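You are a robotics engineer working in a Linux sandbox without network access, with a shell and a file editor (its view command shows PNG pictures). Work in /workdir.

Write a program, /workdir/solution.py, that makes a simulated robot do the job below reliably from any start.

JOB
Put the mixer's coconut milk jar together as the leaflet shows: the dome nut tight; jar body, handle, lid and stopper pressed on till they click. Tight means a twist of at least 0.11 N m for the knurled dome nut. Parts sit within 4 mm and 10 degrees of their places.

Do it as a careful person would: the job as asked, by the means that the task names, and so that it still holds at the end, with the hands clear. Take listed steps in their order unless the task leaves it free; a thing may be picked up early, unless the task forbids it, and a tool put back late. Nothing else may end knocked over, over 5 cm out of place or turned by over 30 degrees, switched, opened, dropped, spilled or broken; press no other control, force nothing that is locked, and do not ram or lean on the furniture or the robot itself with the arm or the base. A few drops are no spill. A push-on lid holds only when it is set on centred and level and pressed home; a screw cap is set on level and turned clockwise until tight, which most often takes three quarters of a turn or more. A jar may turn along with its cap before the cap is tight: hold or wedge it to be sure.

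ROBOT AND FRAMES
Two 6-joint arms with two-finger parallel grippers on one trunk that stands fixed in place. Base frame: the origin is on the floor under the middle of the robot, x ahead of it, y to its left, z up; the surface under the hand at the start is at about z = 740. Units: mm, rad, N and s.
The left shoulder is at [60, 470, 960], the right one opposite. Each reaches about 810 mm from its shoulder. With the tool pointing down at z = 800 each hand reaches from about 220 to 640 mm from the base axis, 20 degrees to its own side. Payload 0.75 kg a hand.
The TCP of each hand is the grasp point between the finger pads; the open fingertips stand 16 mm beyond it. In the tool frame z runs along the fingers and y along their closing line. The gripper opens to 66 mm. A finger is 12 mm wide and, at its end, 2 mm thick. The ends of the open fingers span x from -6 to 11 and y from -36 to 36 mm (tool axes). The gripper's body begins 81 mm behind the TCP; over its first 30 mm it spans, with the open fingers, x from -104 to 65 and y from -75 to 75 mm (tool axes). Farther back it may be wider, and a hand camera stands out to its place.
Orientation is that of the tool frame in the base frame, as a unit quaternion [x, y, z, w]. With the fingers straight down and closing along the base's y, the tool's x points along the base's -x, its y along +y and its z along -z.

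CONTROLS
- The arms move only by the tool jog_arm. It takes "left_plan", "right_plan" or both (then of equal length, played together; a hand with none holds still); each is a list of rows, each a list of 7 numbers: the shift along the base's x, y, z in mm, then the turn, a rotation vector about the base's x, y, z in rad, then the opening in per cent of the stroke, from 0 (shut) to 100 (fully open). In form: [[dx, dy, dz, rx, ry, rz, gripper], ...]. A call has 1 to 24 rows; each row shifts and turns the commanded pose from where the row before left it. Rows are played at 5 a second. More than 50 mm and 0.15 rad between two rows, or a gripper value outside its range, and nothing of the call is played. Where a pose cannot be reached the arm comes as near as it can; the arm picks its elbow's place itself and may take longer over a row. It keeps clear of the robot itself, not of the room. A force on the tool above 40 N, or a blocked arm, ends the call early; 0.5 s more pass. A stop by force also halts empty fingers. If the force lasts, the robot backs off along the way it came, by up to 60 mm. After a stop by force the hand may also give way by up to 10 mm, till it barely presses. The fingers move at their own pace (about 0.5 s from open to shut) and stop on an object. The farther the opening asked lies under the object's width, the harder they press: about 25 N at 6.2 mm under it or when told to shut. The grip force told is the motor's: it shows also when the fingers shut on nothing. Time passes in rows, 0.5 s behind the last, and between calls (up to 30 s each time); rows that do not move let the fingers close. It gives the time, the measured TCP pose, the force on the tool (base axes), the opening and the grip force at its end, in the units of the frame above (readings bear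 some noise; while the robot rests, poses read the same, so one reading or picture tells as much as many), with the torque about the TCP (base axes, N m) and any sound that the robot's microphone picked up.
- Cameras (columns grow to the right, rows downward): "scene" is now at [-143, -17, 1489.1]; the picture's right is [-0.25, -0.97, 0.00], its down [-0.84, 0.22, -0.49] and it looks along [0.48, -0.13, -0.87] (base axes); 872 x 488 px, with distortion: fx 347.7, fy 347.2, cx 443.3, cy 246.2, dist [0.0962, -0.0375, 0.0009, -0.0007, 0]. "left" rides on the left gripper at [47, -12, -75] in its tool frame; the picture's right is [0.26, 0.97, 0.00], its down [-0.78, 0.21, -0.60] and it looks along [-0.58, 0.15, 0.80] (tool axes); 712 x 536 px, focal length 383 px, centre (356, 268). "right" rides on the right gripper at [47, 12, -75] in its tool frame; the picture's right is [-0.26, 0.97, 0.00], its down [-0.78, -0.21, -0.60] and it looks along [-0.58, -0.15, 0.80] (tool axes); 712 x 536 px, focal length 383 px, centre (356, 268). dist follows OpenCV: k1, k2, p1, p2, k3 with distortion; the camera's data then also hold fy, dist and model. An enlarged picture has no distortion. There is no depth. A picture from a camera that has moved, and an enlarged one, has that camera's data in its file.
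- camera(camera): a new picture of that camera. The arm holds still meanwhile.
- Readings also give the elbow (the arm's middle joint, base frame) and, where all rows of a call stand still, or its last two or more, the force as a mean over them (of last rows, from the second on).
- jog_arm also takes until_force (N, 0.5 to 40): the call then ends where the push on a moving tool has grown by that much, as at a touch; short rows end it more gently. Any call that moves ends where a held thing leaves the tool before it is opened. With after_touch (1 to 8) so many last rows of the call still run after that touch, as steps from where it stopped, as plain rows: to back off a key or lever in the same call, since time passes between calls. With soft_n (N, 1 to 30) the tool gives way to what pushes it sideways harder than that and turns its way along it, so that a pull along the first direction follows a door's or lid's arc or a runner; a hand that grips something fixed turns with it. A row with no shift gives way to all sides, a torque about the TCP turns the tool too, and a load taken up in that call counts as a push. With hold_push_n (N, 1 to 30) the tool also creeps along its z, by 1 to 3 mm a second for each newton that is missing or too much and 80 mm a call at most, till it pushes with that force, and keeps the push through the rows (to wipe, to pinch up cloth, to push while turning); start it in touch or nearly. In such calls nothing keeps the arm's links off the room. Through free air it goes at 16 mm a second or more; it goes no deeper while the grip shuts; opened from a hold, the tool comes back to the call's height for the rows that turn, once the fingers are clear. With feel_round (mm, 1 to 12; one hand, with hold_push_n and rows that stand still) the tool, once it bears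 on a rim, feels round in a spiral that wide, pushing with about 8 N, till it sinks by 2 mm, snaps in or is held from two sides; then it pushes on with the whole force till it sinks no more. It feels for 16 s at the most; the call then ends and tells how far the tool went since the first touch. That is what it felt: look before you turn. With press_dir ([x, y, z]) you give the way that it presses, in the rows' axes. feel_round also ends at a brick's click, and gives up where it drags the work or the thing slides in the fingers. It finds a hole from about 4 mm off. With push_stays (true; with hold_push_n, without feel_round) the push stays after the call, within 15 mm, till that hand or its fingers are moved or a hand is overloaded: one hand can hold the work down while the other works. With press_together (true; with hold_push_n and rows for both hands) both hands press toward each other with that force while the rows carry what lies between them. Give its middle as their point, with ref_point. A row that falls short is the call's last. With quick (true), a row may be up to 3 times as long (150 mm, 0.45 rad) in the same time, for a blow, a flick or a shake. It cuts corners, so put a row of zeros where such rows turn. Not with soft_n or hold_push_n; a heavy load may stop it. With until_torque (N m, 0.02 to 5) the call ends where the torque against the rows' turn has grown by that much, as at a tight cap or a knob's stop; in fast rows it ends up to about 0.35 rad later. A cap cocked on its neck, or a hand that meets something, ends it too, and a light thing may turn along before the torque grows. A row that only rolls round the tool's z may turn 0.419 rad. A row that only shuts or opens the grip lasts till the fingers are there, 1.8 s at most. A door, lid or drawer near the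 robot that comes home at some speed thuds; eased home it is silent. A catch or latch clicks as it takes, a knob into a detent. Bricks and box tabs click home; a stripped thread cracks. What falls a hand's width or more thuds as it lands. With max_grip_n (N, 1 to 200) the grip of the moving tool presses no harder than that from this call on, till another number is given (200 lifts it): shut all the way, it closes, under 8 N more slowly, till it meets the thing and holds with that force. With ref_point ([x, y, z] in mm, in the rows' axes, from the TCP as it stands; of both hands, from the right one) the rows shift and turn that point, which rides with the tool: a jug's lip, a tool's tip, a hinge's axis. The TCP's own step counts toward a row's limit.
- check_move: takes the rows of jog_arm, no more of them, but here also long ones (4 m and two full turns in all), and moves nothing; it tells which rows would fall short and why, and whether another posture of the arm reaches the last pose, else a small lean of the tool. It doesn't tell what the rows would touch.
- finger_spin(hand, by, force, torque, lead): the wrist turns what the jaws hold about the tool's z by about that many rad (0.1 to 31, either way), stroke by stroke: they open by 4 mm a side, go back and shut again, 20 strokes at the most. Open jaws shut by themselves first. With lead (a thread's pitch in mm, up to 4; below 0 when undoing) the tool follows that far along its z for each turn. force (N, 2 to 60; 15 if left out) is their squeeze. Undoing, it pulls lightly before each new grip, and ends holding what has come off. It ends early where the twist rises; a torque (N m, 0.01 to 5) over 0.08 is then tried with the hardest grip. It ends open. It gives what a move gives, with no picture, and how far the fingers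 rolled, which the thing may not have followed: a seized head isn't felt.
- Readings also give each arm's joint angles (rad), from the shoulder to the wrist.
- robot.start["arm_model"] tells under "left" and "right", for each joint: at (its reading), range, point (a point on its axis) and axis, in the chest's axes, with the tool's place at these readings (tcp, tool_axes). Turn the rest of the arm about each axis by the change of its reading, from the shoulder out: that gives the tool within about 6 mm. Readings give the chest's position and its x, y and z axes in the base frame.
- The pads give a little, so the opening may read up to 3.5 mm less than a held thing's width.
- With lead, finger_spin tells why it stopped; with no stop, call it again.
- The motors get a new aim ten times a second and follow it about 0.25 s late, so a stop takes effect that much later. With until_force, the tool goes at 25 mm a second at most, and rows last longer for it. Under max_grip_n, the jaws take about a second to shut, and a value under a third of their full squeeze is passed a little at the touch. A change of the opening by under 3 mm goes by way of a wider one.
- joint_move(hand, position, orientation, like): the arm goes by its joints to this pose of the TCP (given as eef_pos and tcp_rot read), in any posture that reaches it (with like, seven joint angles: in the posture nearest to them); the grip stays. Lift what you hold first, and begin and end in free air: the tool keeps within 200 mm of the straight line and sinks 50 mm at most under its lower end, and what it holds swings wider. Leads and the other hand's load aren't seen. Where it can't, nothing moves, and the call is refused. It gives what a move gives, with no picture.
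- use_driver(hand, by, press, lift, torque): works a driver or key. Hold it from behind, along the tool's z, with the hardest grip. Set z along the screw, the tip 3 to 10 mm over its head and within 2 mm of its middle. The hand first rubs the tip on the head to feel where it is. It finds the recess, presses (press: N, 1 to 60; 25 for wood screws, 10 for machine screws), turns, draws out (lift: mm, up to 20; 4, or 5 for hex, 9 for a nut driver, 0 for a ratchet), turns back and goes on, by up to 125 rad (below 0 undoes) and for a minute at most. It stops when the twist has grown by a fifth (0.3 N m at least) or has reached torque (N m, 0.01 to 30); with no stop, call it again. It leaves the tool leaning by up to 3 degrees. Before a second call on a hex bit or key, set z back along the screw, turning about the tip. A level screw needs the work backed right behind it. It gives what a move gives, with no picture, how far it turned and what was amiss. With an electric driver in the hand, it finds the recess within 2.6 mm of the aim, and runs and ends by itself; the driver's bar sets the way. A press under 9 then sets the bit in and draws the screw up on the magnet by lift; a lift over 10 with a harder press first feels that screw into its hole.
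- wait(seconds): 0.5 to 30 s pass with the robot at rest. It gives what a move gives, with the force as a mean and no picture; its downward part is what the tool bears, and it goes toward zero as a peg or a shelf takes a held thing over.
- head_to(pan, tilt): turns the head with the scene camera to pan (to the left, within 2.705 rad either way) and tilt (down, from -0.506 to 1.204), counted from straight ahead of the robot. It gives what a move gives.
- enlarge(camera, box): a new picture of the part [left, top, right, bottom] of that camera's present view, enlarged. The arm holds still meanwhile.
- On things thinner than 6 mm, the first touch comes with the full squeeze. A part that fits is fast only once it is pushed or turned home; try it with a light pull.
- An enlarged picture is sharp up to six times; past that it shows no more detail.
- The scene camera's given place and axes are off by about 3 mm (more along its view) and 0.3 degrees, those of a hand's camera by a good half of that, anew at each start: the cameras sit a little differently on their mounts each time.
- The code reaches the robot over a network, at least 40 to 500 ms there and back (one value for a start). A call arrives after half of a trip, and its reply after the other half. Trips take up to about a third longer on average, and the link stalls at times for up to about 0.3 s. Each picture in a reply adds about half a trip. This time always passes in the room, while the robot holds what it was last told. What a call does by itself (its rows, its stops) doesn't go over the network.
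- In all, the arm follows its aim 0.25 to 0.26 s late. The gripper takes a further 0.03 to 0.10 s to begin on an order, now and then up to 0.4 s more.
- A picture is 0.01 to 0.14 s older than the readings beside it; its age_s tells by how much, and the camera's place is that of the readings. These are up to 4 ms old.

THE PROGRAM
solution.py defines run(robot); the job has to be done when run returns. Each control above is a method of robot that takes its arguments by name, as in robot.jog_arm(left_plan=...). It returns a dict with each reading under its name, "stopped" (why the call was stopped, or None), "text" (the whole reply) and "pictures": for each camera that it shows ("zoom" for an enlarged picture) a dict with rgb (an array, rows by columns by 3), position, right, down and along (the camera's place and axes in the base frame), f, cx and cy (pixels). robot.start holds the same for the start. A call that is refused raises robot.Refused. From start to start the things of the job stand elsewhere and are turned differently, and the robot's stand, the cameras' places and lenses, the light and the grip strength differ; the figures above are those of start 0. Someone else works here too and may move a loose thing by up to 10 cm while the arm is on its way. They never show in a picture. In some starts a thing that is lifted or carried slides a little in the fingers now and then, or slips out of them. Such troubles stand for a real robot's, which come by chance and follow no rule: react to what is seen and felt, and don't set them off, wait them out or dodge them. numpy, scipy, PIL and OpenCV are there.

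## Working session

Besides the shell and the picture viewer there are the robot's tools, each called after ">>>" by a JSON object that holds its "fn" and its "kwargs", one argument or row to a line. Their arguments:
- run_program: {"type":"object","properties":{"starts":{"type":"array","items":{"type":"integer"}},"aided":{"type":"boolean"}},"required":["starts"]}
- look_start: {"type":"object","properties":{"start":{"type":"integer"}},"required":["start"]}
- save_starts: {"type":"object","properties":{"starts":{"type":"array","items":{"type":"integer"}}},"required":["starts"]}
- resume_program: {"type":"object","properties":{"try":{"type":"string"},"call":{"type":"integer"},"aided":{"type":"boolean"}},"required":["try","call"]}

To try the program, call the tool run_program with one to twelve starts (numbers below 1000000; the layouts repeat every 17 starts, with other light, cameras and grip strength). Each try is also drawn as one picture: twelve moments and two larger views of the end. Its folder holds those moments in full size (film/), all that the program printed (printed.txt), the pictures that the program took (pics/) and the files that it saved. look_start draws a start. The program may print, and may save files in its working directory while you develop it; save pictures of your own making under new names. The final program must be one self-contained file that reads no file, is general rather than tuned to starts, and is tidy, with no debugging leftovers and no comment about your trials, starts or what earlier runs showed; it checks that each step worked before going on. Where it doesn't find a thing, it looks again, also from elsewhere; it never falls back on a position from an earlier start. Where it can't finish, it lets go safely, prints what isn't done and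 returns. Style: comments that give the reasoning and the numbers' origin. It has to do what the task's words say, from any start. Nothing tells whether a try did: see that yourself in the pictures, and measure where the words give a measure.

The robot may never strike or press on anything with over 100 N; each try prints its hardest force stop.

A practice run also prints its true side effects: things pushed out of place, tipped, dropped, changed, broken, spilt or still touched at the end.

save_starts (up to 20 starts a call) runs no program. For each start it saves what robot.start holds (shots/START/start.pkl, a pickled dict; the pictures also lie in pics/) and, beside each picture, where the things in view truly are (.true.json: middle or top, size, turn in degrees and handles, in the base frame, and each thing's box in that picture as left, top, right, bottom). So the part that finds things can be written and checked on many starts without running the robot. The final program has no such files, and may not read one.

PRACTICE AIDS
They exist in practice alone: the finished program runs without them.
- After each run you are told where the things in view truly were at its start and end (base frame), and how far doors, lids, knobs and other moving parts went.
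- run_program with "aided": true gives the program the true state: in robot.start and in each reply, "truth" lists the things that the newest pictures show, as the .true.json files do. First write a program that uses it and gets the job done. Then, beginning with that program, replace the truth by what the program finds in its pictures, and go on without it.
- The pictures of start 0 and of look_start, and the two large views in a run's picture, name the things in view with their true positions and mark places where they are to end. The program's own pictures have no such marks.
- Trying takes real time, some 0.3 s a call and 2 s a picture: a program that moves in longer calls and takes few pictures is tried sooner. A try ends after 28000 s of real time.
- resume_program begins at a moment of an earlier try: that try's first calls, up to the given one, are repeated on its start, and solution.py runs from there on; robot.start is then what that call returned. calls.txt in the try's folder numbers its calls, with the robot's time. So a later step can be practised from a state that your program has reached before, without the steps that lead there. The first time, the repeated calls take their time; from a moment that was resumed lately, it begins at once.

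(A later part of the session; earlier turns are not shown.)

```bash
cd /workdir/dev; cat s60_plan.py; cat harness.py x2.py e22.py
```

```text
# ---------------------------------------------------------------------------
# Planning: which hand takes a part how, where there is room, and by which way.
# ---------------------------------------------------------------------------
def shell(xs, ys, zs, spacing=10.0):
    """Points on the faces of a box."""
    lines = [np.linspace(low, high, int((high - low) / spacing) + 2) for low, high in (xs, ys, zs)]
    grid = np.stack(np.meshgrid(*lines), axis=-1).reshape(-1, 3)
    return grid[np.any((grid == grid.min(axis=0)) | (grid == grid.max(axis=0)), axis=1)]


def finger_points():
    """Points round one shut finger, from its sections (z, least x, greatest x, thickness)."""
    sections = np.array([(-81, -28, 31, 29), (-52, -28, 31, 29), (-42, -23, 22, 28), (-20, -15, 17, 19), (16.7, -2, 9, 1)])
    rings = []
    for z in (16.7, 13, 9, 5, 0, -6, -13, -20, -28, -36, -44, -52, -61, -71):
        low, high, thickness = (np.interp(z, sections[:, 0], sections[:, k]) for k in (1, 2, 3))
        ring_ = shell((low, high), (0.07 * max(-z, 0), thickness), (z - 99, z + 99), 5.0 if z > -10 else 9.0)
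        rings.append(np.unique(ring_[np.abs(ring_[:, 2] - z) < 98][:, :2], axis=0) @ np.eye(2, 3) + EZ * z)
    return np.vstack(rings)


HAND_POINTS = np.vstack([shell(*spans, spacing) for spans, spacing in zip(HAND_BOXES, (10, 14, 14, 10, 18))])
FINGER_POINTS = finger_points()
HEAD = np.array([-143.0, 0.0, 1490.0])


def hand_shape(opening):
    """Points on the hand, and the room that each needs: the farther from the fingertips, the less sure its place."""
    finger_ = FINGER_POINTS + EY * opening / 2
    points = np.vstack([finger_, finger_ * [1, -1, 1], HAND_POINTS])
    return points, np.minimum(0.5 + 0.07 * (PAD[2] - points[:, 2]), 9.0)


class Room:
    """Some of the scene's things, as obstacles."""
    AMPLE = 30.0

    def __init__(self, scene, without=(), more=()):
        self.scene = scene
        clouds = [part.cloud()[part.materials != WOOD] for part in scene.known() if part not in without]
        self.points = np.vstack(clouds + list(more) + [np.zeros((1, 3))])
        self.tree = cKDTree(self.points)

    def distance(self, points):
        return np.minimum(self.tree.query(points, distance_upper_bound=self.AMPLE)[0], self.AMPLE)

    def clearance(self, tool, shape):
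        """The room to spare between the obstacles and a shape that rides with the tool, and under it."""
        points, margins = apply(tool, shape[0]), shape[1]
        return np.min(self.distance(points) - margins), np.min(points[:, 2] - self.scene.ground(points) - margins)

    def rise_to_clear(self, cloud):
        """How far something must go straight up to be above all that stands in it or within 12 mm of it."""
        def cells(points):
            return tuple(np.clip((points[:, :2] + [0, 900]) // 4, 0, 449).astype(int).T)

        heights = np.zeros((450, 450), np.float32)
        np.maximum.at(heights, cells(self.points), self.points[:, 2])
        return float(np.max(cv2.dilate(heights, np.ones((7, 7)))[cells(cloud)] - cloud[:, 2]))


class Grips:
    """All the ways to take one part: tool poses in its frame, each with the width held and a cost."""

    def __init__(self, name):
        self.poses, self.widths, self.openings = [], [], []
        round_ = np.arange(0, 360, 15) * DEG
        if name in ("bush", "spacer", "nut", "lid", "stopper"):
            height, width, bite = {"bush": (4.5, 25, 4), "spacer": (4.5, 18.7, 4), "nut": (8, 24.6, 5.5),
                                   "lid": (22, 37.6, 7), "stopper": (24, 19.6, 5.5)}[name]
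            for angle in round_:
                # The nut is turned by rolling the tool, so it belongs on the tool's axis.
                self._add(EZ * height, heading(angle), width, bite, ahead=0.5 if name == "nut" else PAD[0])
        elif "beater" in name:
            four = name.startswith("four")
            for angle in (45, 135, 225, 315) if four else (90, 270):
                self._add(EZ * 4.5, heading(angle * DEG), 25 if four else 18.5, 4, leans=20 if four else 40)
        elif name == "handle":
            for sign in (1, -1):
                self._add((9, 0, 79), sign * EY, 19.6, 5)
                self._add((43.3, 0, 55), sign * EY, 21.2, 7)
                for height in (34, 52):
                    self._add((43.3, 0, height), sign * EX, 15.5, 7, gap=5)
        else:
            # Rings too wide for the gripper are pinched by their wall.
            radius, height, width, bite, flare = {"foot": (51, 39.5, 7.5, 6.5, 0), "gasket": (42.7, 5.5, 7, 2.5, 0),
                                                  "sleeve": (35.6, 90, 3.2, 8, 0), "body": (56.6, 96, 1.5, 9, 0.131)}[name]
            for angle in round_:
                for sign in (1, -1):
                    self._add(radius * heading(angle) + EZ * height, sign * unit(heading(angle) - flare * EZ), width, bite, leans=50)
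        self.poses, self.widths = np.array(self.poses), np.array(self.widths)
        # What the hand's camera cannot see of a part, it cannot steer.
        points = Part(name).points[::20]
        seen = np.array([apply(inv(grip @ MOUNTS["right"]), points) for grip in self.poses])
        self.costs = 8 * np.mean(seen[..., 1] < -0.68 * seen[..., 2], axis=1)
        # What a grip costs besides, if the part is to be fitted with it.
        self.fitting_costs = np.zeros(len(self.poses))
        if name == "nut":
            self.fitting_costs[self.poses[:, 2, 2] > -0.999] = np.inf
        elif name == "handle":
            # Only a grip right over the peg can push it home, and from straight above its tilt does not show.
            eye_x = (self.poses @ MOUNTS["right"])[:, 0, 3]
            self.fitting_costs = np.where(self.widths == 19.6, 4.0 * (np.abs(eye_x - 22) < 45), np.inf)

    def _add(self, contact, closing, width, bite, leans=170, ahead=PAD[0], gap=9):
        """Grips that close along one line through the contact, with the fingertips bite mm beyond it."""
        down = unit(closing * closing[2] - EZ)
        upright = np.c_[np.cross(closing, down), closing, down]
        for R in turns(closing, np.arange(-leans, leans + 1, 10) * DEG) @ upright:
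            self.poses.append(pose(contact - R @ [ahead, 0, PAD[2] - bite], R))
            self.widths.append(width)
            self.openings.append(width + 2 * gap)


GRIPS = {name: Grips(name) for name in SHAPES if name not in FURNITURE}


class Move:
    """A plan to take a part from where it lies to a pose with one grip; final if that pose is one of its goals."""

    def __init__(self, arm, part, index, goal, lift, drop, final):
        self.arm, self.part, self.index, self.goal, self.lift, self.drop, self.final = arm, part, index, goal, lift, drop, final
        grips = GRIPS[part.name]
        self.grip, self.width, self.opening = grips.poses[index], grips.widths[index], grips.openings[index]
        self.release = self.width + 10


class Planner:
    """Finds the cheapest chain of moves that brings a part to one of some goal poses.

    Where no grip suits both ends, because the part lies on its side or only the
    other arm reaches it, the chain leads over rests on the table.
    """
    MOVE_COST = 7.0

    def __init__(self, scene, arms, part):
        self.scene, self.arms, self.part, self.grips = scene, arms, part, GRIPS[part.name]
        group = scene.group(part)
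        self.room = Room(scene, without=group)
        self.own = np.vstack([apply(inv(part.world()) @ p.world(), p.points) for p in group])
        self.own_tree = cKDTree(self.own)
        self.shapes = {opening: hand_shape(opening) for opening in {*self.grips.widths, *self.grips.openings}}
        self.fouled, self.checked = {}, {}

    def rise(self, T):
        """How far above a pose the part is free to move sideways."""
        return max(self.room.rise_to_clear(apply(T, self.own)), 12) + 14

    def posture_costs(self, poses, rise, lean_scale):
        """For poses that differ by turn and place only: the cost of each arm and grip, obstacles aside."""
        costs = np.full((len(poses), len(self.arms), len(self.grips.poses)), np.inf, np.float32)
        tools = poses[0] @ self.grips.poses
        lean = np.arccos(np.clip(-tools[:, 2, 2], -1, 1))
        points, margins = self.shapes[max(self.shapes)]
        lowest = (tools[:, 2, :3] @ points.T - margins).min(axis=1) + tools[:, 2, 3]
        ground = min(apply(poses[0], self.own)[:, 2].min(), self.scene.ground(poses[0, :3, 3]))
        usable = np.flatnonzero((lean < 95 * DEG) & (lowest > ground - 2))
        tools = poses[:, None] @ self.grips.poses[usable]
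        above = tools + rise * np.outer(np.eye(4)[2], np.eye(4)[3])
        for k, arm in enumerate(self.arms):
            costs[:, k, usable] = (np.maximum(awkwardness(inverse(arm.side, tools)), 0.7 * awkwardness(inverse(arm.side, above)))
                                   + (lean[usable] / lean_scale) ** 2 + self.grips.costs[usable])
        return costs

    def crowding(self, T, index):
        """What it costs that things are near a hand which comes down to this grip; inf if it would touch."""
        grip, width = self.grips.poses[index], self.grips.widths[index]
        points, margins = shape = self.shapes[self.grips.openings[index]]
        if index not in self.fouled:
            self.fouled[index] = np.min(self.own_tree.query(apply(grip, points), distance_upper_bound=10)[0] - 0.5 * margins) < 1
        tool = T @ grip
        key = ((tool[:3] * [20, 20, 20, 1] + 0.01).round().astype(int).tobytes(), width)
        if key not in self.checked and not self.fouled[index]:
            spare, over_ground = self.room.clearance(tool, shape)
            # The open hand comes and goes along its fingers; the shut one lifts and lowers the part.
            for other, on_way in ((backed(tool, 14), shape), (backed(tool, 30), shape), (shifted(tool, EZ * 22), self.shapes[width])):
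                spare = min(spare, self.room.clearance(other, on_way)[0]) if spare > 0 else spare
            self.checked[key] = np.inf if spare <= 0 or over_ground < -0.3 else (max(8 - spare, 0) / 4) ** 2
        return np.inf if self.fouled[index] else self.checked[key]

    def rests(self):
        """For each way up that the part can be set down: its poses at some roomy sites, turned every way."""
        sites, spare = free_sites(self.scene, self.part.radius, self.scene.group(self.part))
        chosen = []
        for k in np.argsort(0.12 * np.linalg.norm(sites[:, :2] - [340, -40], axis=1) - np.minimum(spare, 60)):
            if len(chosen) < 20 and all(norm(sites[k] - other) > 50 for other in chosen):
                chosen.append(sites[k])
        families = []
        for up in SET_DOWN.get(self.part.name, [EZ]) if chosen else []:
            R = turn_between(up, EZ)
            middle = R @ self.part.middle
            lying = pose([-middle[0], -middle[1], -(self.own @ R[2]).min()], R)
            families.append(np.array([pose(site, yaw) @ lying for site in chosen for yaw in turns(EZ, np.arange(12) * 30 * DEG)]))
        return families

    def plan(self, goals, goal_costs=0.0, fitting=True):
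        """The first Move of the cheapest chain, and that chain's cost. fitting is false where the goals are on the table."""
        poses = np.array([self.part.world()] + list(goals))
        ends = len(poses)
        costs = np.concatenate([self.posture_costs(poses[:1], self.rise(poses[0]), 26 * DEG),
                                self.posture_costs(poses[1:], self.rise(poses[1]), (20 if fitting else 26) * DEG)])
        costs[1:] += self.grips.fitting_costs if fitting else 0
        costs[costs > 25] = np.inf
        values = np.r_[np.inf, np.ones(ends - 1) * goal_costs]
        for node, index in zip(*np.nonzero(np.isfinite(costs).any(axis=1))):
            costs[node, :, index] += self.crowding(poses[node], index)
        for k, arm in enumerate(self.arms):
            if arm.hold is not None and arm.hold.part is self.part:
                costs[0] = np.inf
                costs[0, k, arm.hold.index] = 0
        chain, cost = self._cheapest(costs, values)
        if cost > 2 * self.MOVE_COST + np.min(values):
            families = self.rests()
            poses = np.concatenate([poses] + families)
            costs = np.concatenate([costs] + [self.posture_costs(family, 30, 26 * DEG) for family in families])
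            values, done = np.r_[values, np.full(len(poses) - ends, np.inf)], set()
            for _ in range(400):
                chain, cost = self._cheapest(costs, values)
                unchecked = {(node, index) for a, _, index, b in chain for node in (a, b) if node >= ends} - done
                if not unchecked:
                    break
                for node, index in unchecked:
                    crowding = self.crowding(poses[node], index)
                    costs[slice(None) if self.fouled[index] else node, :, index] += crowding
                done |= unchecked
        if not chain:
            raise Setback("no hand has a way to bring the %s to its place" % self.part.name)
        self.chain = [(self.arms[k].name, poses[a], poses[b], index) for a, k, index, b in chain]
        _, k, index, node = chain[0]
        return Move(self.arms[k], self.part, index, poses[node], self.rise(poses[0]), self.rise(poses[node]), node < ends), cost

    def _cheapest(self, costs, values):
        """Work back from the goals, a move at a time; gives (from, arm, grip, to) for each move from pose 0."""
        flat, rounds, best = costs.reshape(len(costs), -1), [], ([], np.inf)
        for _ in range(4):
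            if best[1] < (len(rounds) + 1) * self.MOVE_COST:
                break
            landing = flat + values[:, None].astype(np.float32)
            taking = flat + landing.min(axis=0)
            rounds.append((taking.argmin(axis=1), landing.argmin(axis=0)))
            values = taking.min(axis=1) + self.MOVE_COST
            if values[0] < best[1]:
                chain, node = [], 0
                for holds, targets in rounds[::-1]:
                    chain.append((node, *divmod(holds[node], costs.shape[2]), targets[holds[node]]))
                    node = chain[-1][-1]
                best = (chain, values[0])
        return best


def plan_route(scene, arm, goal):
    """Joint angles, row by row, to a goal posture: as low as leaves the hand and its load 20 mm of room."""
    load = scene.group(arm.hold.part) if arm.hold else []
    room, (points, margins) = Room(scene, without=load), hand_shape(arm.width)
    for part in load:
        cloud = apply(inv(arm.tool), part.cloud()[::len(part.points) // 400 + 1])
        points, margins = np.vstack([points, cloud]), np.r_[margins, np.full(len(cloud), 2.0)]

    def spare(q):
        return min(room.clearance(forward(arm.side, q + arm.error[:6]), (points, margins)))

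    ends = [arm.q, goal]
    heights, spares = [forward(arm.side, q)[2, 3] for q in ends], [spare(q) for q in ends]
    best = (-np.inf, None)
    for level in min(heights) + np.array([0, 20, 45, 75, 110, 150, 200, 260]):
        corners = [ends[0]] + [raised(arm.side, q, level - z) for q, z in zip(ends, heights)] + [ends[1]]
        legs = [arm.swing(a, b) for a, b in zip(corners, corners[1:])]
        path = np.array([arm.q] + [q for leg in legs for q in leg])
        fine = np.array([a + (b - a) * share for a, b in zip(path, path[1:]) for share in (0.33, 0.67, 1)])
        # Near its ends a way cannot have more room than they have.
        places = np.array([forward(arm.side, q)[:3, 3] for q in fine])
        needed = np.min([np.full(len(fine), 20.0)] + [
            s - 4 + 0.15 * np.linalg.norm(places - forward(arm.side, q)[:3, 3], axis=1) for q, s in zip(ends, spares)], axis=0)
        worst = min(spare(q) - need for q, need in zip(fine, needed))
        if worst > best[0] + 1:
            best = (worst, path[1:])
        if worst >= 0:
            break
    if best[0] < -14:
        raise Setback("there is no free way for the %s arm" % arm.name)
    return best[1]


def free_sites(scene, radius, without, spacing=15.0):
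    """Places on the table or a board where a disc would lie flat, with each one's distance to the nearest thing."""
    grid = np.stack(np.meshgrid(np.arange(235 + radius, 620, spacing), np.arange(-480, 330, spacing), 0.0), axis=-1).reshape(-1, 3)
    rim = grid[:, None] + (radius + 8) * turns(EZ, np.arange(24) * 15 * DEG)[:, :, 0]
    grid[:, 2] = scene.ground(grid)
    flat = np.all(scene.ground(rim) == grid[:, 2:], axis=1)
    spare = cKDTree(Room(scene, without).points[:, :2]).query(grid[:, :2])[0] - radius
    keep = flat & (spare > 10)
    return grid[keep], spare[keep]


def viewpoint(scene, arms, target, distance, without=()):
    """An arm and a posture from which its camera sees a point, and from another side than the head does."""
    sights = (turns(EZ, np.arange(12) * 30 * DEG)[:, None] @ turns(EY, np.array([15, 30, 45]) * DEG) @ -EZ).reshape(-1, 3)
    room, options = Room(scene, without), []
    for sight in sights:
        hidden = np.mean(room.distance(target - np.outer(np.arange(30, distance, 10), sight)) < 15)
        # The target is put 8 degrees above the picture's middle, clear of the fingers.
        cameras = np.array([pose(target - distance * sight, turn_between(EZ, sight) @ roll @ rot(-EX * 8 * DEG))
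                            for roll in turns(EZ, np.arange(12) * 30 * DEG)])
        for arm in arms:
            tools = cameras @ inv(arm.mount)
            qs = inverse(arm.side, tools)
            costs = (awkwardness(qs) + 0.1 * np.abs(qs - arm.q).sum(axis=1) + 20 * hidden
                     + 2 * (1 + tools[:, 2, 2]) + 2 * max(sight @ unit(target - HEAD), 0.6))
            options += [option for option in zip(costs, [arm] * len(qs), qs, tools) if np.isfinite(option[0])]
    room, shape = Room(scene), hand_shape(STROKE)
    for _, arm, q, tool in sorted(options, key=lambda option: option[0]):
        if min(room.clearance(tool, shape)) > 20:
            return arm, q
    raise Setback("no hand can look there")

# ======================= development harness =======================
import pickle, time, os, traceback, sys, json, glob
np.set_printoptions(precision=2,suppress=True,linewidth=200)
exec(open('/workdir/dev/dbg.py').read())
class Log:
    def __init__(s,robot,base=0):
        s.r=robot; s.start=robot.start; s.Refused=robot.Refused; s.log=[('start',{},s.strip(robot.start))]; s.base=base; s.last=robot.start; s.clock=0
    def strip(s,d):
        d=dict(d); d['pictures']={c:{k:v for k,v in p.items() if k!='rgb'} for c,p in d.get('pictures',{}).items()}; return d
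    def __getattr__(s,n):
        def f(**k):
            r=getattr(s.r,n)(**k); s.log.append((n,k,s.strip(r))); s.last=r; s.clock=r.get('clock',s.clock)
            return r
        return f
    def count(s): return s.base+len(s.log)-1
    def save(s): pickle.dump(s.log,open('log.pkl','wb'))
def ori(yaw=0,lean=0,side=0):
    return rot(EZ*yaw*DEG)@rot(-EY*lean*DEG)@rot(EX*side*DEG)@np.diag([-1.,1,-1])
class _P(pickle.Pickler):
    def persistent_id(s,o):
        if isinstance(o,Log): return 'robot'
        if isinstance(o,type) and globals().get(o.__name__) is o: return 'class:'+o.__name__
        if isinstance(o,Step): return 'step:%d'%STEPS.index(o)
        if isinstance(o,(Lathe,Hull)): return _solid_ids.get(id(o))
class _U(pickle.Unpickler):
    def persistent_load(s,i):
        if i=='robot': return RB
        if i.startswith('step:'): return STEPS[int(i[5:])]
        if i.startswith('class:'): return globals()[i[6:]]
        _,n,k=i.split(':'); return (SHAPES[n] if n in SHAPES else FINGERS[int(n)])[int(k)]
_solid_ids={id(o):'solid:%s:%d'%(n,k) for D in (SHAPES,FINGERS) for n,l in D.items() for k,o in enumerate(l)}
def checkpoint(name,state):
    _P(open("cp_%s.pkl"%name,"wb")).dump((RB.count(),state)); lg('[cp %s call %d]'%(name,RB.count()))
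def restore(run_,name):
    n,state=_U(open('/workdir/runs/%s/cp_%s.pkl'%(run_,name),'rb')).load(); RB.base=n
    for a in state[0].arms: a.take_readings(RB.start)
    return state
def run(robot):
    global RB
    RB=Log(robot)
    try: main(RB)
    except Exception as e: lg(traceback.format_exc()); print('EXC',repr(e)[:200])
    finally: RB.save()
# ---- logging hooks
NSHOT=[0]; LOGF=open('log.txt','w')
def lg(*a): print(*a,file=LOGF,flush=True)
def tr(*names):
    t=RB.last.get('truth'); t=t['things'] if isinstance(t,dict) else t
    return ' TRUE '+' | '.join('%s %s y%s t%s'%(x['name'][-6:],[int(v) for v in x['centre']],x['yaw'],x['tilt']) for x in t if any(n in x['name'] for n in names) and 'board' not in x['name'] and 'leaflet' not in x['name']) if t else ''
def shot(pics,H,things=None):
    NSHOT[0]+=1; allt=H.scene.known()+H.hands(); show=H.scene.known()+[f for a in H.arms for f in a.fingers]
    ims=[draw(p,show,allt,spacing=7) for p in pics]; cv2.imwrite('look%03d.jpg'%NSHOT[0],np.hstack([cv2.resize(i,None,fx=480/len(i),fy=480/len(i))[:479] for i in ims]),[1,80])
def hook(cls,name):
    def deco(f):
        orig=getattr(cls,name); setattr(cls,name,lambda *a,**k:f(orig,*a,**k))
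    return deco
D=lambda s:'%.1fmm %.1fd'%(norm(s[:3]),norm(s[3:])/DEG)
def where(p): return 'NONE' if p.pose is None else '%s y%.0f t%.0f'%(p.centre().round(),yaw_of(p.world())/DEG,angle_between(p.world()[:3,2],EZ)/DEG)
CUR=[None]
@hook(Handler,'look')
def _(o,H,arm,close=None,seek=None,**k):
    before=arm.tool; rel={p:p.pose for p in H.scene.known()}
    sh=o(H,arm,close,seek,**k); shot(H.pictures,H); H.pictures=None; st=CUR[0]
    W=[p for p in sh if p in (close,seek) or (st and p.name in (st.name,st.on)) or (not st and p.name=='foot')]
    off=H.offset(st).round(1) if st and H.scene[st.name].pose is not None and norm(H.offset(st)[:2])<30 else None
    lg('  L%d #%d'%(NSHOT[0],RB.count()),arm.name[0],D(step_between(before,arm.tool)),'|',' | '.join('%s %.2f/%d %s'%(p.name[:6],*sh[p],D(step_between(rel[p],p.pose))) for p in W),'' if off is None else 'off %s rot %s'%(off,(step_between(H.seat(st),H.scene[st.name].world())[3:]/DEG).round(1)),tr(st.name,st.on) if off is not None else '')
    return sh
@hook(Handler,'survey')
def _(o,H):
    m=H.link.mosaic; P=[]
    def mm(*a): P.append(m(*a)); return P[-1]
    H.link.mosaic=mm; o(H); del H.link.mosaic; NSHOT[0]+=1; cv2.imwrite('look%03d.jpg'%NSHOT[0],draw(P[0],H.scene.known(),H.scene.known()))
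    lg('SURVEY L%d #%d'%(NSHOT[0],RB.count()),'; '.join('%s %s'%(n[:6],where(p)) for n,p in H.scene.parts.items() if p.rides_with is None))
@hook(Scene,'search')
def _(o,sc,part,colours,second=None,hands=()):
    b=where(part); t=time.time(); r=o(sc,part,colours,second,hands)
    if hands:
        shot([colours.picture]+[second]*(second is not None),HH[0])
        lg(' INSPECT L%d #%d %.0fs'%(NSHOT[0],RB.count(),time.time()-t),part.name,b,'->',where(part),['%.2f t%.0f'%(s,angle_between(T[:3,2],EZ)/DEG) for _,s,T in sorted(r,key=lambda r:-r[0])[:4]],tr(part.name))
    return r
@hook(Planner,'plan')
def _(o,P,*a,**k):
    t=time.time(); m,c=o(P,*a,**k); L=lambda T,i: round(angle_between((T@P.grips.poses[i])[:3,2],-EZ)/DEG)
    lg(' PLAN %s %.1fs cost %.1f'%(P.part.name,time.time()-t,c),[(n[0],int(i),L(a,i),L(b,i),b[:2,3].round().tolist(),b[2,:3].round(1).tolist()) for n,a,b,i in P.chain]); return m,c
@hook(Handler,'take')
def _(o,H,m):
    o(H,m); lg(' TOOK w%.1f'%m.arm.width,'q',m.arm.q,'inhand',(step_between(inv(m.grip),inv(m.arm.tool)@m.part.world())*[1,1,1,57.3,57.3,57.3]).round(1),where(m.part),tr(m.part.name))
@hook(Link,'call')
def _(o,L,control,**k):
    r=o(L,control,**k)
    for l in r['text'].split('\n'):
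        if 'heard' in l: lg('  #%d'%RB.count(),l[:100],[a.force for a in L.arms if a.hold])
    if r['stopped']: lg('  #%d STOP'%RB.count(),r['stopped'])
    return r
@hook(Arm,'press')
def _(o,a,f,s=0): o(a,f,s); lg('  press',f,a.force,'z %.1f w %.1f'%(a.tool[2,3],a.width))
@hook(Arm,'roll')
def _(o,a,to,**k): o(a,to,**k); lg('  roll %.1f'%to,k,'twist %.3f'%(-a.torque@a.tool[:3,2]),'z %.1f w %.1f'%(a.tool[2,3],a.width),a.force) if to*a.side>-2.8 else 0
@hook(Job,'insert')
def _(o,H,arm,step): lg(' INSERT q',arm.q); checkpoint('in_'+step.name[:4],(H.link,H)); o(H,arm,step)
@hook(Job,'fit_part')
def _(o,H,step):
    CUR[0]=step; lg('=====',step.name,'#%d'%RB.count(),'t%.0f'%RB.clock)
    if step.name not in SEEN_CP: SEEN_CP.add(step.name); checkpoint(step.name[:4],(H.link,H))
    try: o(H,step)
    except Setback as e: lg('SETBACK #%d'%RB.count(),e,'@',[f.name for f in traceback.extract_tb(e.__traceback__) if f.name not in('_','<lambda>')]); raise
    lg(' DONE',H.last,tr(step.name,step.on)); print(step.name[:4],end=' ')
SEEN_CP=set(); HH=[None]
def steps_from(H,name,only=None):
    HH[0]=H; k=[s.name[:4] for s in STEPS].index(name[:4])
    for step in STEPS[k:][:only]: H.attempt(H.fit_part,step)
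    for a in H.arms: H.park(a)
def main(rb):
    H=HH[0]=Job(rb); H.survey(); H.attempt(H.site_foot); steps_from(H,'gasket')
```

```bash
cd /workdir/dev; cat s42_parts.py s45_scene.py
```

```text
# ---------------------------------------------------------------------------
# The parts, each in its own frame: z up as it sits in the jar, origin in the
# middle of its underside. All sizes were measured in the cameras' pictures.
# ---------------------------------------------------------------------------
def beater(arms):
    """A hub with a square hole, and wire loops that point at the hole's sides."""
    hub = ring(STEEL, 3.8, 9.25, 0, 8)
    hub.crease[[0, 3]] = False
    loop = [(8.2, -3.1)] + [(24.1 + 4.2 * np.cos(a), 4.2 * np.sin(a)) for a in np.linspace(-90, 90, 5) * DEG] + [(8.2, 3.1)]
    wires = []
    for k in range(arms):
        corners = np.c_[loop, np.full(len(loop), 4.0)] @ rot(EZ * 2 * np.pi * k / arms).T
        wires += [wire(STEEL, a, b, 1.5) for a, b in zip(corners, corners[1:])]
    return [hub] + wires


def peg(at, radius):
    return Lathe(BROWN, [(0, 12), (8.3, 12), (8.3, 19), (radius, 19), (radius, 27), (0, 27)], at)


PEGS = {"bush": (-75, -100), "spacer": (-75, -35), "four-armed beater": (55, -100), "two-armed beater": (55, -20)}
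BOARD_TOP, PEG_SHOULDER = 12.0, 19.0
SHAPES = {
    "foot": [Lathe(BLUE, [(0, 0), (51.8, 0), (54.7, 30), (54.7, 46), (48.7, 46), (47.2, 44.5), (47.2, 30), (0, 30)]),
             ring(STEEL, 0, 37, 30, 30.8), ring(STEEL, 0, 10.6, 30.8, 33.5),
             box(STEEL, (-3.4, 3.4), (-3.4, 3.4), (33.5, 66.3)),
             Lathe(STEEL, [(0, 66.3), (2.9, 66.3), (2.9, 77), (1.9, 78), (0, 78)])]
    + [box(BLUE, (48, 66), (-7.7, 7.7), (12.6, 29.3), 2, k * np.pi / 2) for k in range(4)],
    "bush": [Lathe(BLACK, [(6.3, 0), (12, 0), (12.5, 0.5), (12.5, 8.5), (12, 9), (6.3, 9), (5.8, 8.5), (5.8, 0.5)])],
    "four-armed beater": beater(4),
    "spacer": [ring(BRASS, 5.4, 9.35, 0, 8)],
    "two-armed beater": beater(2),
    "nut": [Lathe(STEEL, [(0, 12), (3.5, 12), (3.5, 0), (11.6, 0), (12.3, 1.5), (12.3, 14), (11, 18), (6, 19.6), (0, 20)])],
    "gasket": [ring(RED, 39.2, 46.2, 0, 8)],
    "sleeve": [ring(WHITE, 34, 37.2, 88.4, 98), ring(STEEL, 35.5, 36.5, 8, 88.4), ring(STEEL, 34, 37.2, 0, 8)],
    "body": [Lathe(STEEL, [(43.4, 0), (44.6, 0), (58.4, 105), (57.2, 105)]),
             box(BLUE, (56, 65), (-10.7, 10.7), (66.1, 85.7), 0.5), box(BLUE, (75.8, 79.3), (-10.7, 10.7), (66.1, 85.7), 0.5),
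             box(BLUE, (60, 79.3), (-10.7, -7.3), (66.1, 85.7), 0.5), box(BLUE, (60, 79.3), (7.3, 10.7), (66.1, 85.7), 0.5)],
    "handle": [box(BLUE, (35.7, 51.2), (-10.6, 10.6), (7, 86), 4.4), box(WHITE, (34, 52), (-10.7, 10.7), (0, 7.7), 2),
               box(BLUE, (0, 45), (-9.8, 9.8), (72.4, 86), 3.6), box(BLUE, (1, 11), (-7.1, 7.1), (54.5, 73.6), 0.5)],
    "lid": [Lathe(WHITE, [(13.3, 0), (55, 0), (55, 8.7), (61, 8.7), (61, 11.8), (18.8, 12.8), (13.3, 12.8)]),
            ring(BLUE, 13.3, 18.8, 12.8, 30)],
    "stopper": [Lathe(WHITE, [(0, 0), (11, 0), (13, 2.5), (13, 10.4), (19, 10.4), (19, 14), (17, 16.2), (9.8, 16.2),
                              (9.8, 30.5), (8.3, 32), (0, 32)])],
    "small board": [box(WOOD, (-120, 120), (-150, 150), (0, BOARD_TOP), 2.7)]
    + [peg(at, 2.8 if "beater" in name else 4) for name, at in PEGS.items()],
    "large board": [box(WOOD, (-135, 135), (-150, 150), (0, BOARD_TOP), 2.7),
                    box(BROWN, (44.6, 70.6), (-97.9, -72.9), (BOARD_TOP, 96), 0.5)],
    "leaflet": [Hull(WHITE, [(x, y + d, z) for x in (-210, 210) for y, z in ((0, 0), (122, 265)) for d in (0, 1)])],
}
FURNITURE = ("large board", "small board", "leaflet")
# The turn about z after which a part looks the same; the others are round.
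PERIODS = {"foot": np.pi / 2, "four-armed beater": np.pi / 2, "two-armed beater": np.pi,
           "body": 2 * np.pi, "handle": 2 * np.pi, **dict.fromkeys(FURNITURE, 2 * np.pi)}
REVERSIBLE = ("bush", "four-armed beater", "spacer", "two-armed beater", "gasket")
# Besides upright, a part can rest on these faces of its hull: the direction in it that then points up.
RESTS = {"bush": [EX], "spacer": [EX], "nut": [EX, -EZ], "sleeve": [EX, -EZ], "body": [(0, 1, -0.13), -EZ],
         "lid": [-EZ, (0.4, 0, -0.92)], "stopper": [(0.86, 0, -0.51), (0.79, 0, 0.61), -EZ],
         "handle": [EY, -EY, (0.86, 0, 0.51), -EX, -EZ]}
# Those of its rests on which a part is steady enough to be set down for a new grip.
SET_DOWN = {"nut": [EZ, EX], "stopper": [EZ, (0.87, 0, -0.49)], "handle": [EY, -EY, (0.86, 0, 0.51)],
            "bush": [EZ], "sleeve": [EZ, EX]}


def finger(side):
    """One finger in the tool frame, shut: a wedge-shaped blade and the boss it hangs from."""
    blade = [(x, y, 16.7) for x in (8.6, -1.7) for y in (0, 0.5)]
    blade += [(-28.6, 7.3, -60), (22, 4.7, -45), (-20, 28, -60), (20.5, 28.7, -45)]
    boss = [(19.3 + 11.7 * np.cos(a), y, -55 + 11.7 * np.sin(a)) for a in np.arange(0, 121, 30) * DEG for y in (7, 25)]
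    boss += [(x, y, -75) for x in (31, -5) for y in (9, 25)]
    return [Hull(FINGER, np.array(corners) * [1, side, 1]) for corners in (blade, boss)]


FINGERS = {side: finger(side) for side in (1, -1)}
# The rail, motor, bracket, camera and wrist in the tool frame, measured in the head camera's pictures.
HAND_BOXES = (((-20, 22), (-75, 75), (-104, -81)), ((-44, 20), (-22, 22), (-137, -104)), ((-118, -44), (-27, 27), (-146, -104)),
              ((22, 65), (-26, 26), (-98, -72)), ((-36, 36), (-36, 36), (-228, -137)))


class Part(Thing):
    """A thing on the table, with a cloud of surface points and the covariance of its pose."""

    def __init__(self, name):
        super().__init__(name, SHAPES[name])
        surfaces = [solid.surface(8 if solid.radius > 100 else 3) for solid in self.solids]
        self.points, self.normals = (np.vstack(column) for column in zip(*surfaces))
        self.materials = np.concatenate([np.full(len(p), s.material) for s, (p, _) in zip(self.solids, surfaces)])
        self.middle = (self.points.min(axis=0) + self.points.max(axis=0)) / 2
        self.radius = float(np.linalg.norm(self.points - self.middle, axis=1).max())
        self.period = PERIODS.get(name, 0)
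        self.ups = [EZ] + [unit(up) for up in RESTS.get(name, [])]
        # refuted are places where it seemed to be from afar, but was not.
        self.spread, self.refuted = None, []
        # With fewer of its edges agreeing than this it is not there. The nut's knurl mirrors the ground.
        self.least_share = 0.25 if name == "nut" else 0.35

    def centre(self):
        return apply(self.world(), self.middle)

    def cloud(self):
        return apply(self.world(), self.points)


# ---------------------------------------------------------------------------
# The scene: what lies where. A thing is searched for in two stages: its
# surface is laid over the picture's colours at many poses, and the best few of
# those are fitted to the edges, which decide.
# ---------------------------------------------------------------------------
class Colours:
    """For each material and pixel of a picture: how much the pixel speaks for (+1) or against (-1) it."""

    def __init__(self, picture, wide=None):
        """wide is the whole view of the same camera, where picture is a close-up."""
        self.picture, self.shrink = picture, max(1, round(picture.f / 700))
        features = cv2.resize(picture.features, None, fx=1 / self.shrink, fy=1 / self.shrink, interpolation=cv2.INTER_AREA)
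        # The table's green sets the white balance; nothing else is short of both red and blue.
        samples = cv2.GaussianBlur((wide or picture).features, (0, 0), 1.5)[::3, ::3].reshape(-1, 3)
        samples = samples[(samples[:, 1] < -0.07) & (samples[:, 2] < 0.02) & (samples[:, 1] + samples[:, 2] < -0.22)]
        features = cv2.GaussianBlur(features, (0, 0), 0.8) - (np.median(samples, axis=0) if len(samples) > 100 else [1.9, -0.2, -0.13])
        self.like = np.array([np.exp(-0.5 * np.sum(((features - c) / s) ** 2, axis=2)) for c, s in zip(COLOURS, COLOUR_SPREADS)])
        green = cv2.morphologyEx((self.like[GREEN] > 0.3).astype(np.uint8), cv2.MORPH_OPEN, np.ones((7, 7)))
        self.table = np.full_like(green, wide is not None)
        if green.any():
            cv2.fillConvexPoly(self.table, cv2.convexHull(cv2.findNonZero(green)), 1)
        self.board, self.explained = np.zeros_like(green), np.zeros_like(green)

    def pixels(self, points):
        """Row and column of each point, and whether it falls in the picture."""
        pixels = np.round((self.picture.pixel_of(points) + 0.5) / self.shrink - 0.5).astype(np.int32)
        kept = np.clip(pixels, 0, np.array(self.table.shape[::-1]) - 1)
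        return kept[..., 1], kept[..., 0], np.all(kept == pixels, axis=-1)

    def explain(self, thing):
        """A thing has been found: its pixels are no evidence for another."""
        for solid in thing.solids:
            points = apply(thing.world(), solid.surface(4 if solid.radius < 100 else 8)[0])
            points = points[apply(inv(self.picture.camera.pose), points)[:, 2] > 30]
            pixels = (self.picture.pixel_of(points) / self.shrink).astype(np.int32)
            if thing.name in ("gasket", "foot"):
                # Something may lie inside these.
                cv2.polylines(self.explained, list(pixels[:, None].repeat(2, axis=1)), False, 1, 3)
            elif len(pixels):
                cv2.fillConvexPoly(self.board if solid.material == WOOD else self.explained, cv2.convexHull(pixels), 1)

    def weigh(self):
        ground = np.where(self.board > 0, self.like[WOOD], self.like[GREEN])
        gains = (self.like - ground - 0.03) / (self.like + ground + 0.03)
        # Steel may mirror the ground, and other things lie on the boards.
        gains[STEEL] = np.maximum(gains[STEEL], np.where(ground < 0.05, 0.3, -0.15) - self.like[[BLUE, RED]].sum(axis=0))
        gains[WOOD] = np.maximum(gains[WOOD], 0.3 - 3 * ground).clip(-1)
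        self.gains = np.where((self.explained > 0) | (self.table == 0), -0.05, gains).astype(np.float32)
        self.clutter = (self.like[[GREEN, WOOD]].max(axis=0) < 0.05) & (self.explained == 0)


# Large and plain things come first: what they explain cannot mislead the search for the others.
SEARCH_ORDER = ("leaflet", "large board", "small board", "foot", "lid", "gasket", "sleeve", "body", "handle", *PEGS, "stopper", "nut")


class Scene:
    def __init__(self):
        self.parts = {name: Part(name) for name in SHAPES}
        self.boards = [self.parts["large board"], self.parts["small board"]]

    def __getitem__(self, name):
        return self.parts[name]

    def known(self):
        return [part for part in self.parts.values() if all(carrier.pose is not None for carrier in part.carriers())]

    def group(self, part):
        """A part and those that have been put on it."""
        return [part] + [other for other in self.parts.values() if other.rides_with is part]

    def ground(self, points, margin=0.0):
        """The height of the table, or of a board (grown by margin), under each point."""
        level = np.full(np.shape(points)[:-1], TABLE_Z)
        for board in self.boards:
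            if board.pose is not None:
                local = np.abs(apply(inv(board.pose), points)[..., :2])
                level[np.all(local < board.points[:, :2].max(axis=0) + margin, axis=-1)] = TABLE_Z + BOARD_TOP
        return level

    def rest(self, part, eye):
        """One view tells a thing's distance poorly: slide it along the line of sight till it touches the ground."""
        sight = unit(part.centre() - eye)
        slides = np.arange(-40, 40, 0.25)
        cloud = part.cloud()
        low = cloud[cloud[:, 2] < cloud[:, 2].min() + BOARD_TOP + 1]
        slid = low[::len(low) // 300 + 1] + slides[:, None, None] * sight
        gap = (slid[..., 2] - self.ground(slid, -2)).min(axis=1)
        part.pose = shifted(part.pose, sight * slides[np.argmax(gap < 0.1) if gap.min() < 0.1 else -1])

    def proposals(self, part, colours, up):
        """The poses, best first, at which a thing resting this way up covers pixels of its own colours."""
        picture, eye, gains = colours.picture, colours.picture.camera.pose[:3, 3], colours.gains
        group = self.group(part)
        frames = [np.eye(4)] + [rider.pose for rider in group[1:]]
        points = np.vstack([apply(T, p.points) for T, p in zip(frames, group)])
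        normals = np.vstack([p.normals @ T[:3, :3].T for T, p in zip(frames, group)])
        materials = np.concatenate([p.materials for p in group])
        areas = np.linalg.norm(normals, axis=1)
        picks = np.random.default_rng(0).choice(len(points), 360, p=areas / areas.sum())
        stride = float(np.clip(part.radius / 9, 3, 16))
        spots = np.stack(np.meshgrid(np.arange(180, 800, stride), np.arange(-800, 560, stride), TABLE_Z), axis=-1).reshape(-1, 3)
        spots[:, 2] = TABLE_Z if part.name in FURNITURE else self.ground(spots)
        # Only spots near some pixels of the thing's main colour are worth trying.
        signs = cv2.morphologyEx((gains[np.bincount(materials, areas).argmax()] > 0.4).astype(np.uint8), cv2.MORPH_OPEN, np.ones((3, 3)))
        off_sign = cv2.distanceTransform(1 - signs, cv2.DIST_L2, 3) * colours.shrink / picture.f
        R = turn_between(up, EZ)
        spots[:, 2] += R[2] @ part.middle - (points @ R[2]).min()
        rows, columns, inside = colours.pixels(spots)
        spots = spots[(inside | (part.name == "leaflet")) & (
            off_sign[rows, columns] * np.linalg.norm(spots - eye, axis=1) < part.radius * (0.9 if part.name == "gasket" else 0.4))]
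        period, found = max(p.period for p in group) if abs(up[2]) == 1 else 2 * np.pi, []
        # A thing must also end where it should: there is ground all round it, or in front of the leaflet.
        sideways, circle = unit(np.cross(spots - eye, EZ)), turns(EZ, np.arange(24) * 15 * DEG)[:, :, 0]
        halo = 1.2 * part.radius * (circle[:, :1] * sideways[:, None] + circle[:, 1:2] * unit(np.cross(spots - eye, sideways))[:, None])
        apron = np.array([(x, y, 0) for x in np.linspace(-200, 200, 12) for y in (-12, -30)]) - part.middle
        for yaw in np.arange(0, max(period, 1e-3) * (len(spots) > 0), (6 if part.name in FURNITURE else 15) * DEG):
            R = rot(EZ * yaw) @ turn_between(up, EZ)
            facing = unit(eye - spots) @ (unit(normals[picks]) @ R.T).T
            seen = np.flatnonzero(facing.max(axis=0) > 0.1)
            weights = np.maximum(facing[:, seen[:160]], 0) * len(seen) / len(seen[:160]) / len(picks)
            rows, columns, inside = colours.pixels(spots[:, None] + (points[picks[seen[:160]]] - part.middle) @ R.T)
            merits = np.sum(weights * inside * gains[materials[picks[seen[:160]]], rows, columns], axis=1)
            if part not in self.boards:
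                rows, columns, _ = colours.pixels(spots[:, None] + (apron @ R.T if part.name == "leaflet" else halo))
                merits *= (1 - 0.9 * colours.clutter[rows, columns].mean(axis=1)) ** 2
            for _ in range(4):
                best = merits.argmax()
                found.append((merits[best], pose(spots[best] - R @ part.middle, R)))
                merits[np.linalg.norm(spots - spots[best], axis=1) < 0.5 * part.radius] = -1
        chosen = []
        for merit, T in sorted(found, key=lambda pair: -pair[0]):
            if merit > 0 and len(chosen) < 6 and not any(self._alike(part, T, other) for _, other in chosen):
                chosen.append((merit, T))
        return chosen

    @staticmethod
    def _alike(part, A, B):
        turn = norm(step_between(A, B)[3:]) if part.period else angle_between(A[:3, 2], B[:3, 2])
        return norm(apply(A, part.middle) - apply(B, part.middle)) < 0.5 * part.radius and turn < 35 * DEG

    def refine(self, part, picture, others, within, resting=True):
        """Fit a thing that is within so many mm of its pose; tells the share of its edges that agree."""
        eye, group = picture.camera.pose[:3, 3], self.group(part)
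        scale, reach = picture.f / norm(part.centre() - eye), min(within / 1.5, 14)
        level = part.name in FURNITURE or not resting
        shift, _ = best_shift(picture, group, others, within * scale)
        part.pose = shifted(part.pose, picture.point_at(picture.pixel_of(part.centre()) + shift, part.centre()[2]) - part.centre())
        for widths in ((0.7 * reach, 0.5 * reach), (0.4 * reach, 0.25 * reach, 2 / scale)):
            sight = unit(part.centre() - eye)
            prior = spread((reach, reach, 0.01 if level else reach), (0.01, 0.01, 10) if level else (7, 7, 20))
            if not level:
                prior[:3, :3] -= (reach ** 2 - 2.0 ** 2) * np.outer(sight, sight)
            shares, _ = fit([picture], group, others, {part: (part.pose, prior)}, np.maximum(np.array(widths) * scale, 2.5))
            if not level:
                self.rest(part, eye)
        return overall(shares)

    def find_turn(self, part, picture):
        """Lugs and socket are small beside the round rest: try all turns, judged by their edges alone."""
        marks, rest = (Thing(part.name, [solid for solid in part.solids if isinstance(solid, kind)], part.world())
                       for kind in (Hull, Lathe))
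        others, results = [other for other in self.known() if other is not part] + [rest], []
        for yaw in np.arange(0, part.period, 3 * DEG):
            marks.pose = part.world() @ pose(R=rot(EZ * yaw))
            share, count = agreement([Edges(picture, [marks], others, 4.0)], [marks])[marks]
            results.append(((share - 0.4) * count, yaw))
        merit, yaw = max(results)
        part.pose = part.pose @ pose(R=rot(EZ * yaw))
        return merit

    def search(self, part, colours, second=None, hands=()):
        """Find a thing anywhere in a picture; a second one from elsewhere helps to judge. Its pose is None if it is not there."""
        colours.weigh()
        picture, believed, part.pose = colours.picture, part.pose, None
        others, (upright, *lying) = self.known() + list(hands), [self.proposals(part, colours, up) for up in part.ups]
        candidates = upright + [candidate for found in lying for candidate in found[:3]]
        if part in self.boards:
            candidates += [(merit, T @ pose(R=rot(EZ * np.pi))) for merit, T in upright[:2]]
        top, results = max([merit for merit, _ in candidates], default=1), []
        for merit, part.pose in candidates + [(top, believed)] * (believed is not None):
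            if merit < 0.4 * top:
                continue
            # The body's wall mirrors the ground, which leads its colour proposals astray.
            share = self.refine(part, picture, others, max(part.radius * (0.5 if part.name == "body" else 0.25), 6))
            if second is not None:
                shares, _ = fit([picture, second], self.group(part), others, {part: (part.pose, spread(5, 7))}, (20, 14, 9, 6, 4, 3))
                share = overall(shares)
            if not any(norm(part.centre() - place) < 10 for place in part.refuted):
                # From afar, some parts look much the same upside down; upright is likelier.
                hunch = 0.3 * merit / top + 0.15 * (part.pose[2, 2] > 0.8)
                results.append((share + hunch * (1 if second is None else 0.3), share, part.pose))
        _, share, T = max(results, key=lambda result: result[0], default=(0, 0, None))
        part.pose = T if share > part.least_share else None
        if part.pose is not None:
            self.settle(part, picture.camera.pose[:3, 3])
            if part.name in ("foot", "body"):
                self.find_turn(part, picture)
        return results

    def settle(self, part, eye):
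        """A thing that lies nearly flat on level ground lies quite flat: that fixes its height and tilt."""
        part.spread, sight = spread(3, 7), unit(part.centre() - eye)
        part.spread[:3, :3] += 7.0 ** 2 * np.outer(sight, sight)
        up = max(part.ups, key=lambda direction: part.pose[2, :3] @ direction)
        cloud = part.cloud()
        low = cloud[cloud[:, 2] < cloud[:, 2].min() + 9]
        ground = np.r_[self.ground(low, 6), self.ground(low, -6)]
        if part.name in FURNITURE:
            part.spread = spread((3, 3, 0.1), (0.05, 0.05, 2))
        elif np.abs(up).max() == 1 and part.pose[2, :3] @ up > np.cos(6 * DEG) and np.ptp(ground) == 0:
            R = turn_between(part.pose[:3, :3] @ up, EZ) @ part.pose[:3, :3]
            part.pose = pose(part.centre() - R @ part.middle, R)
            part.pose[2, 3] += ground[0] - part.cloud()[:, 2].min()
            part.spread = spread((3, 3, 0.2), (0.2, 0.2, 6))

    def is_pegged(self, part):
        board = self["small board"]
        return (part.name in PEGS and part.pose is not None and board.pose is not None
                and norm(apply(board.pose, [*PEGS[part.name], PEG_SHOULDER]) - part.pose[:3, 3]) < 8 and part.pose[2, 2] > 0.95)

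    def on_peg(self, part, picture):
        """Is one of the small parts on its peg? Its pose is set accordingly."""
        board = self["small board"]
        if board.pose is not None:
            part.pose = board.pose @ pose([*PEGS[part.name], PEG_SHOULDER])
            part.spread = spread((2, 2, 0.2), (0.5, 0.5, 6))
            # The peg itself must not pass for the part, so the colour has to fit, too.
            if self.refine(part, picture, self.known(), 3.0, resting=False) > part.least_share:
                return True
        part.pose = None
        return False

    def survey(self, picture):
        """Check all loose things against a picture of the table, and search for those that are not where they were."""
        colours = Colours(picture)
        loose = [self[name] for name in SEARCH_ORDER if self[name].rides_with is None]
        for part in loose:
            if part.pose is not None:
                if self.refine(part, picture, self.known(), 10.0, resting=False) > part.least_share + 0.1:
                    for member in self.group(part):
                        colours.explain(member)
                else:
                    part.pose = None
        for part in (part for part in loose if part.pose is None):
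            if part.name not in PEGS or not self.on_peg(part, picture):
                self.search(part, colours)
            for member in self.group(part) if part.pose is not None else []:
                colours.explain(member)
```

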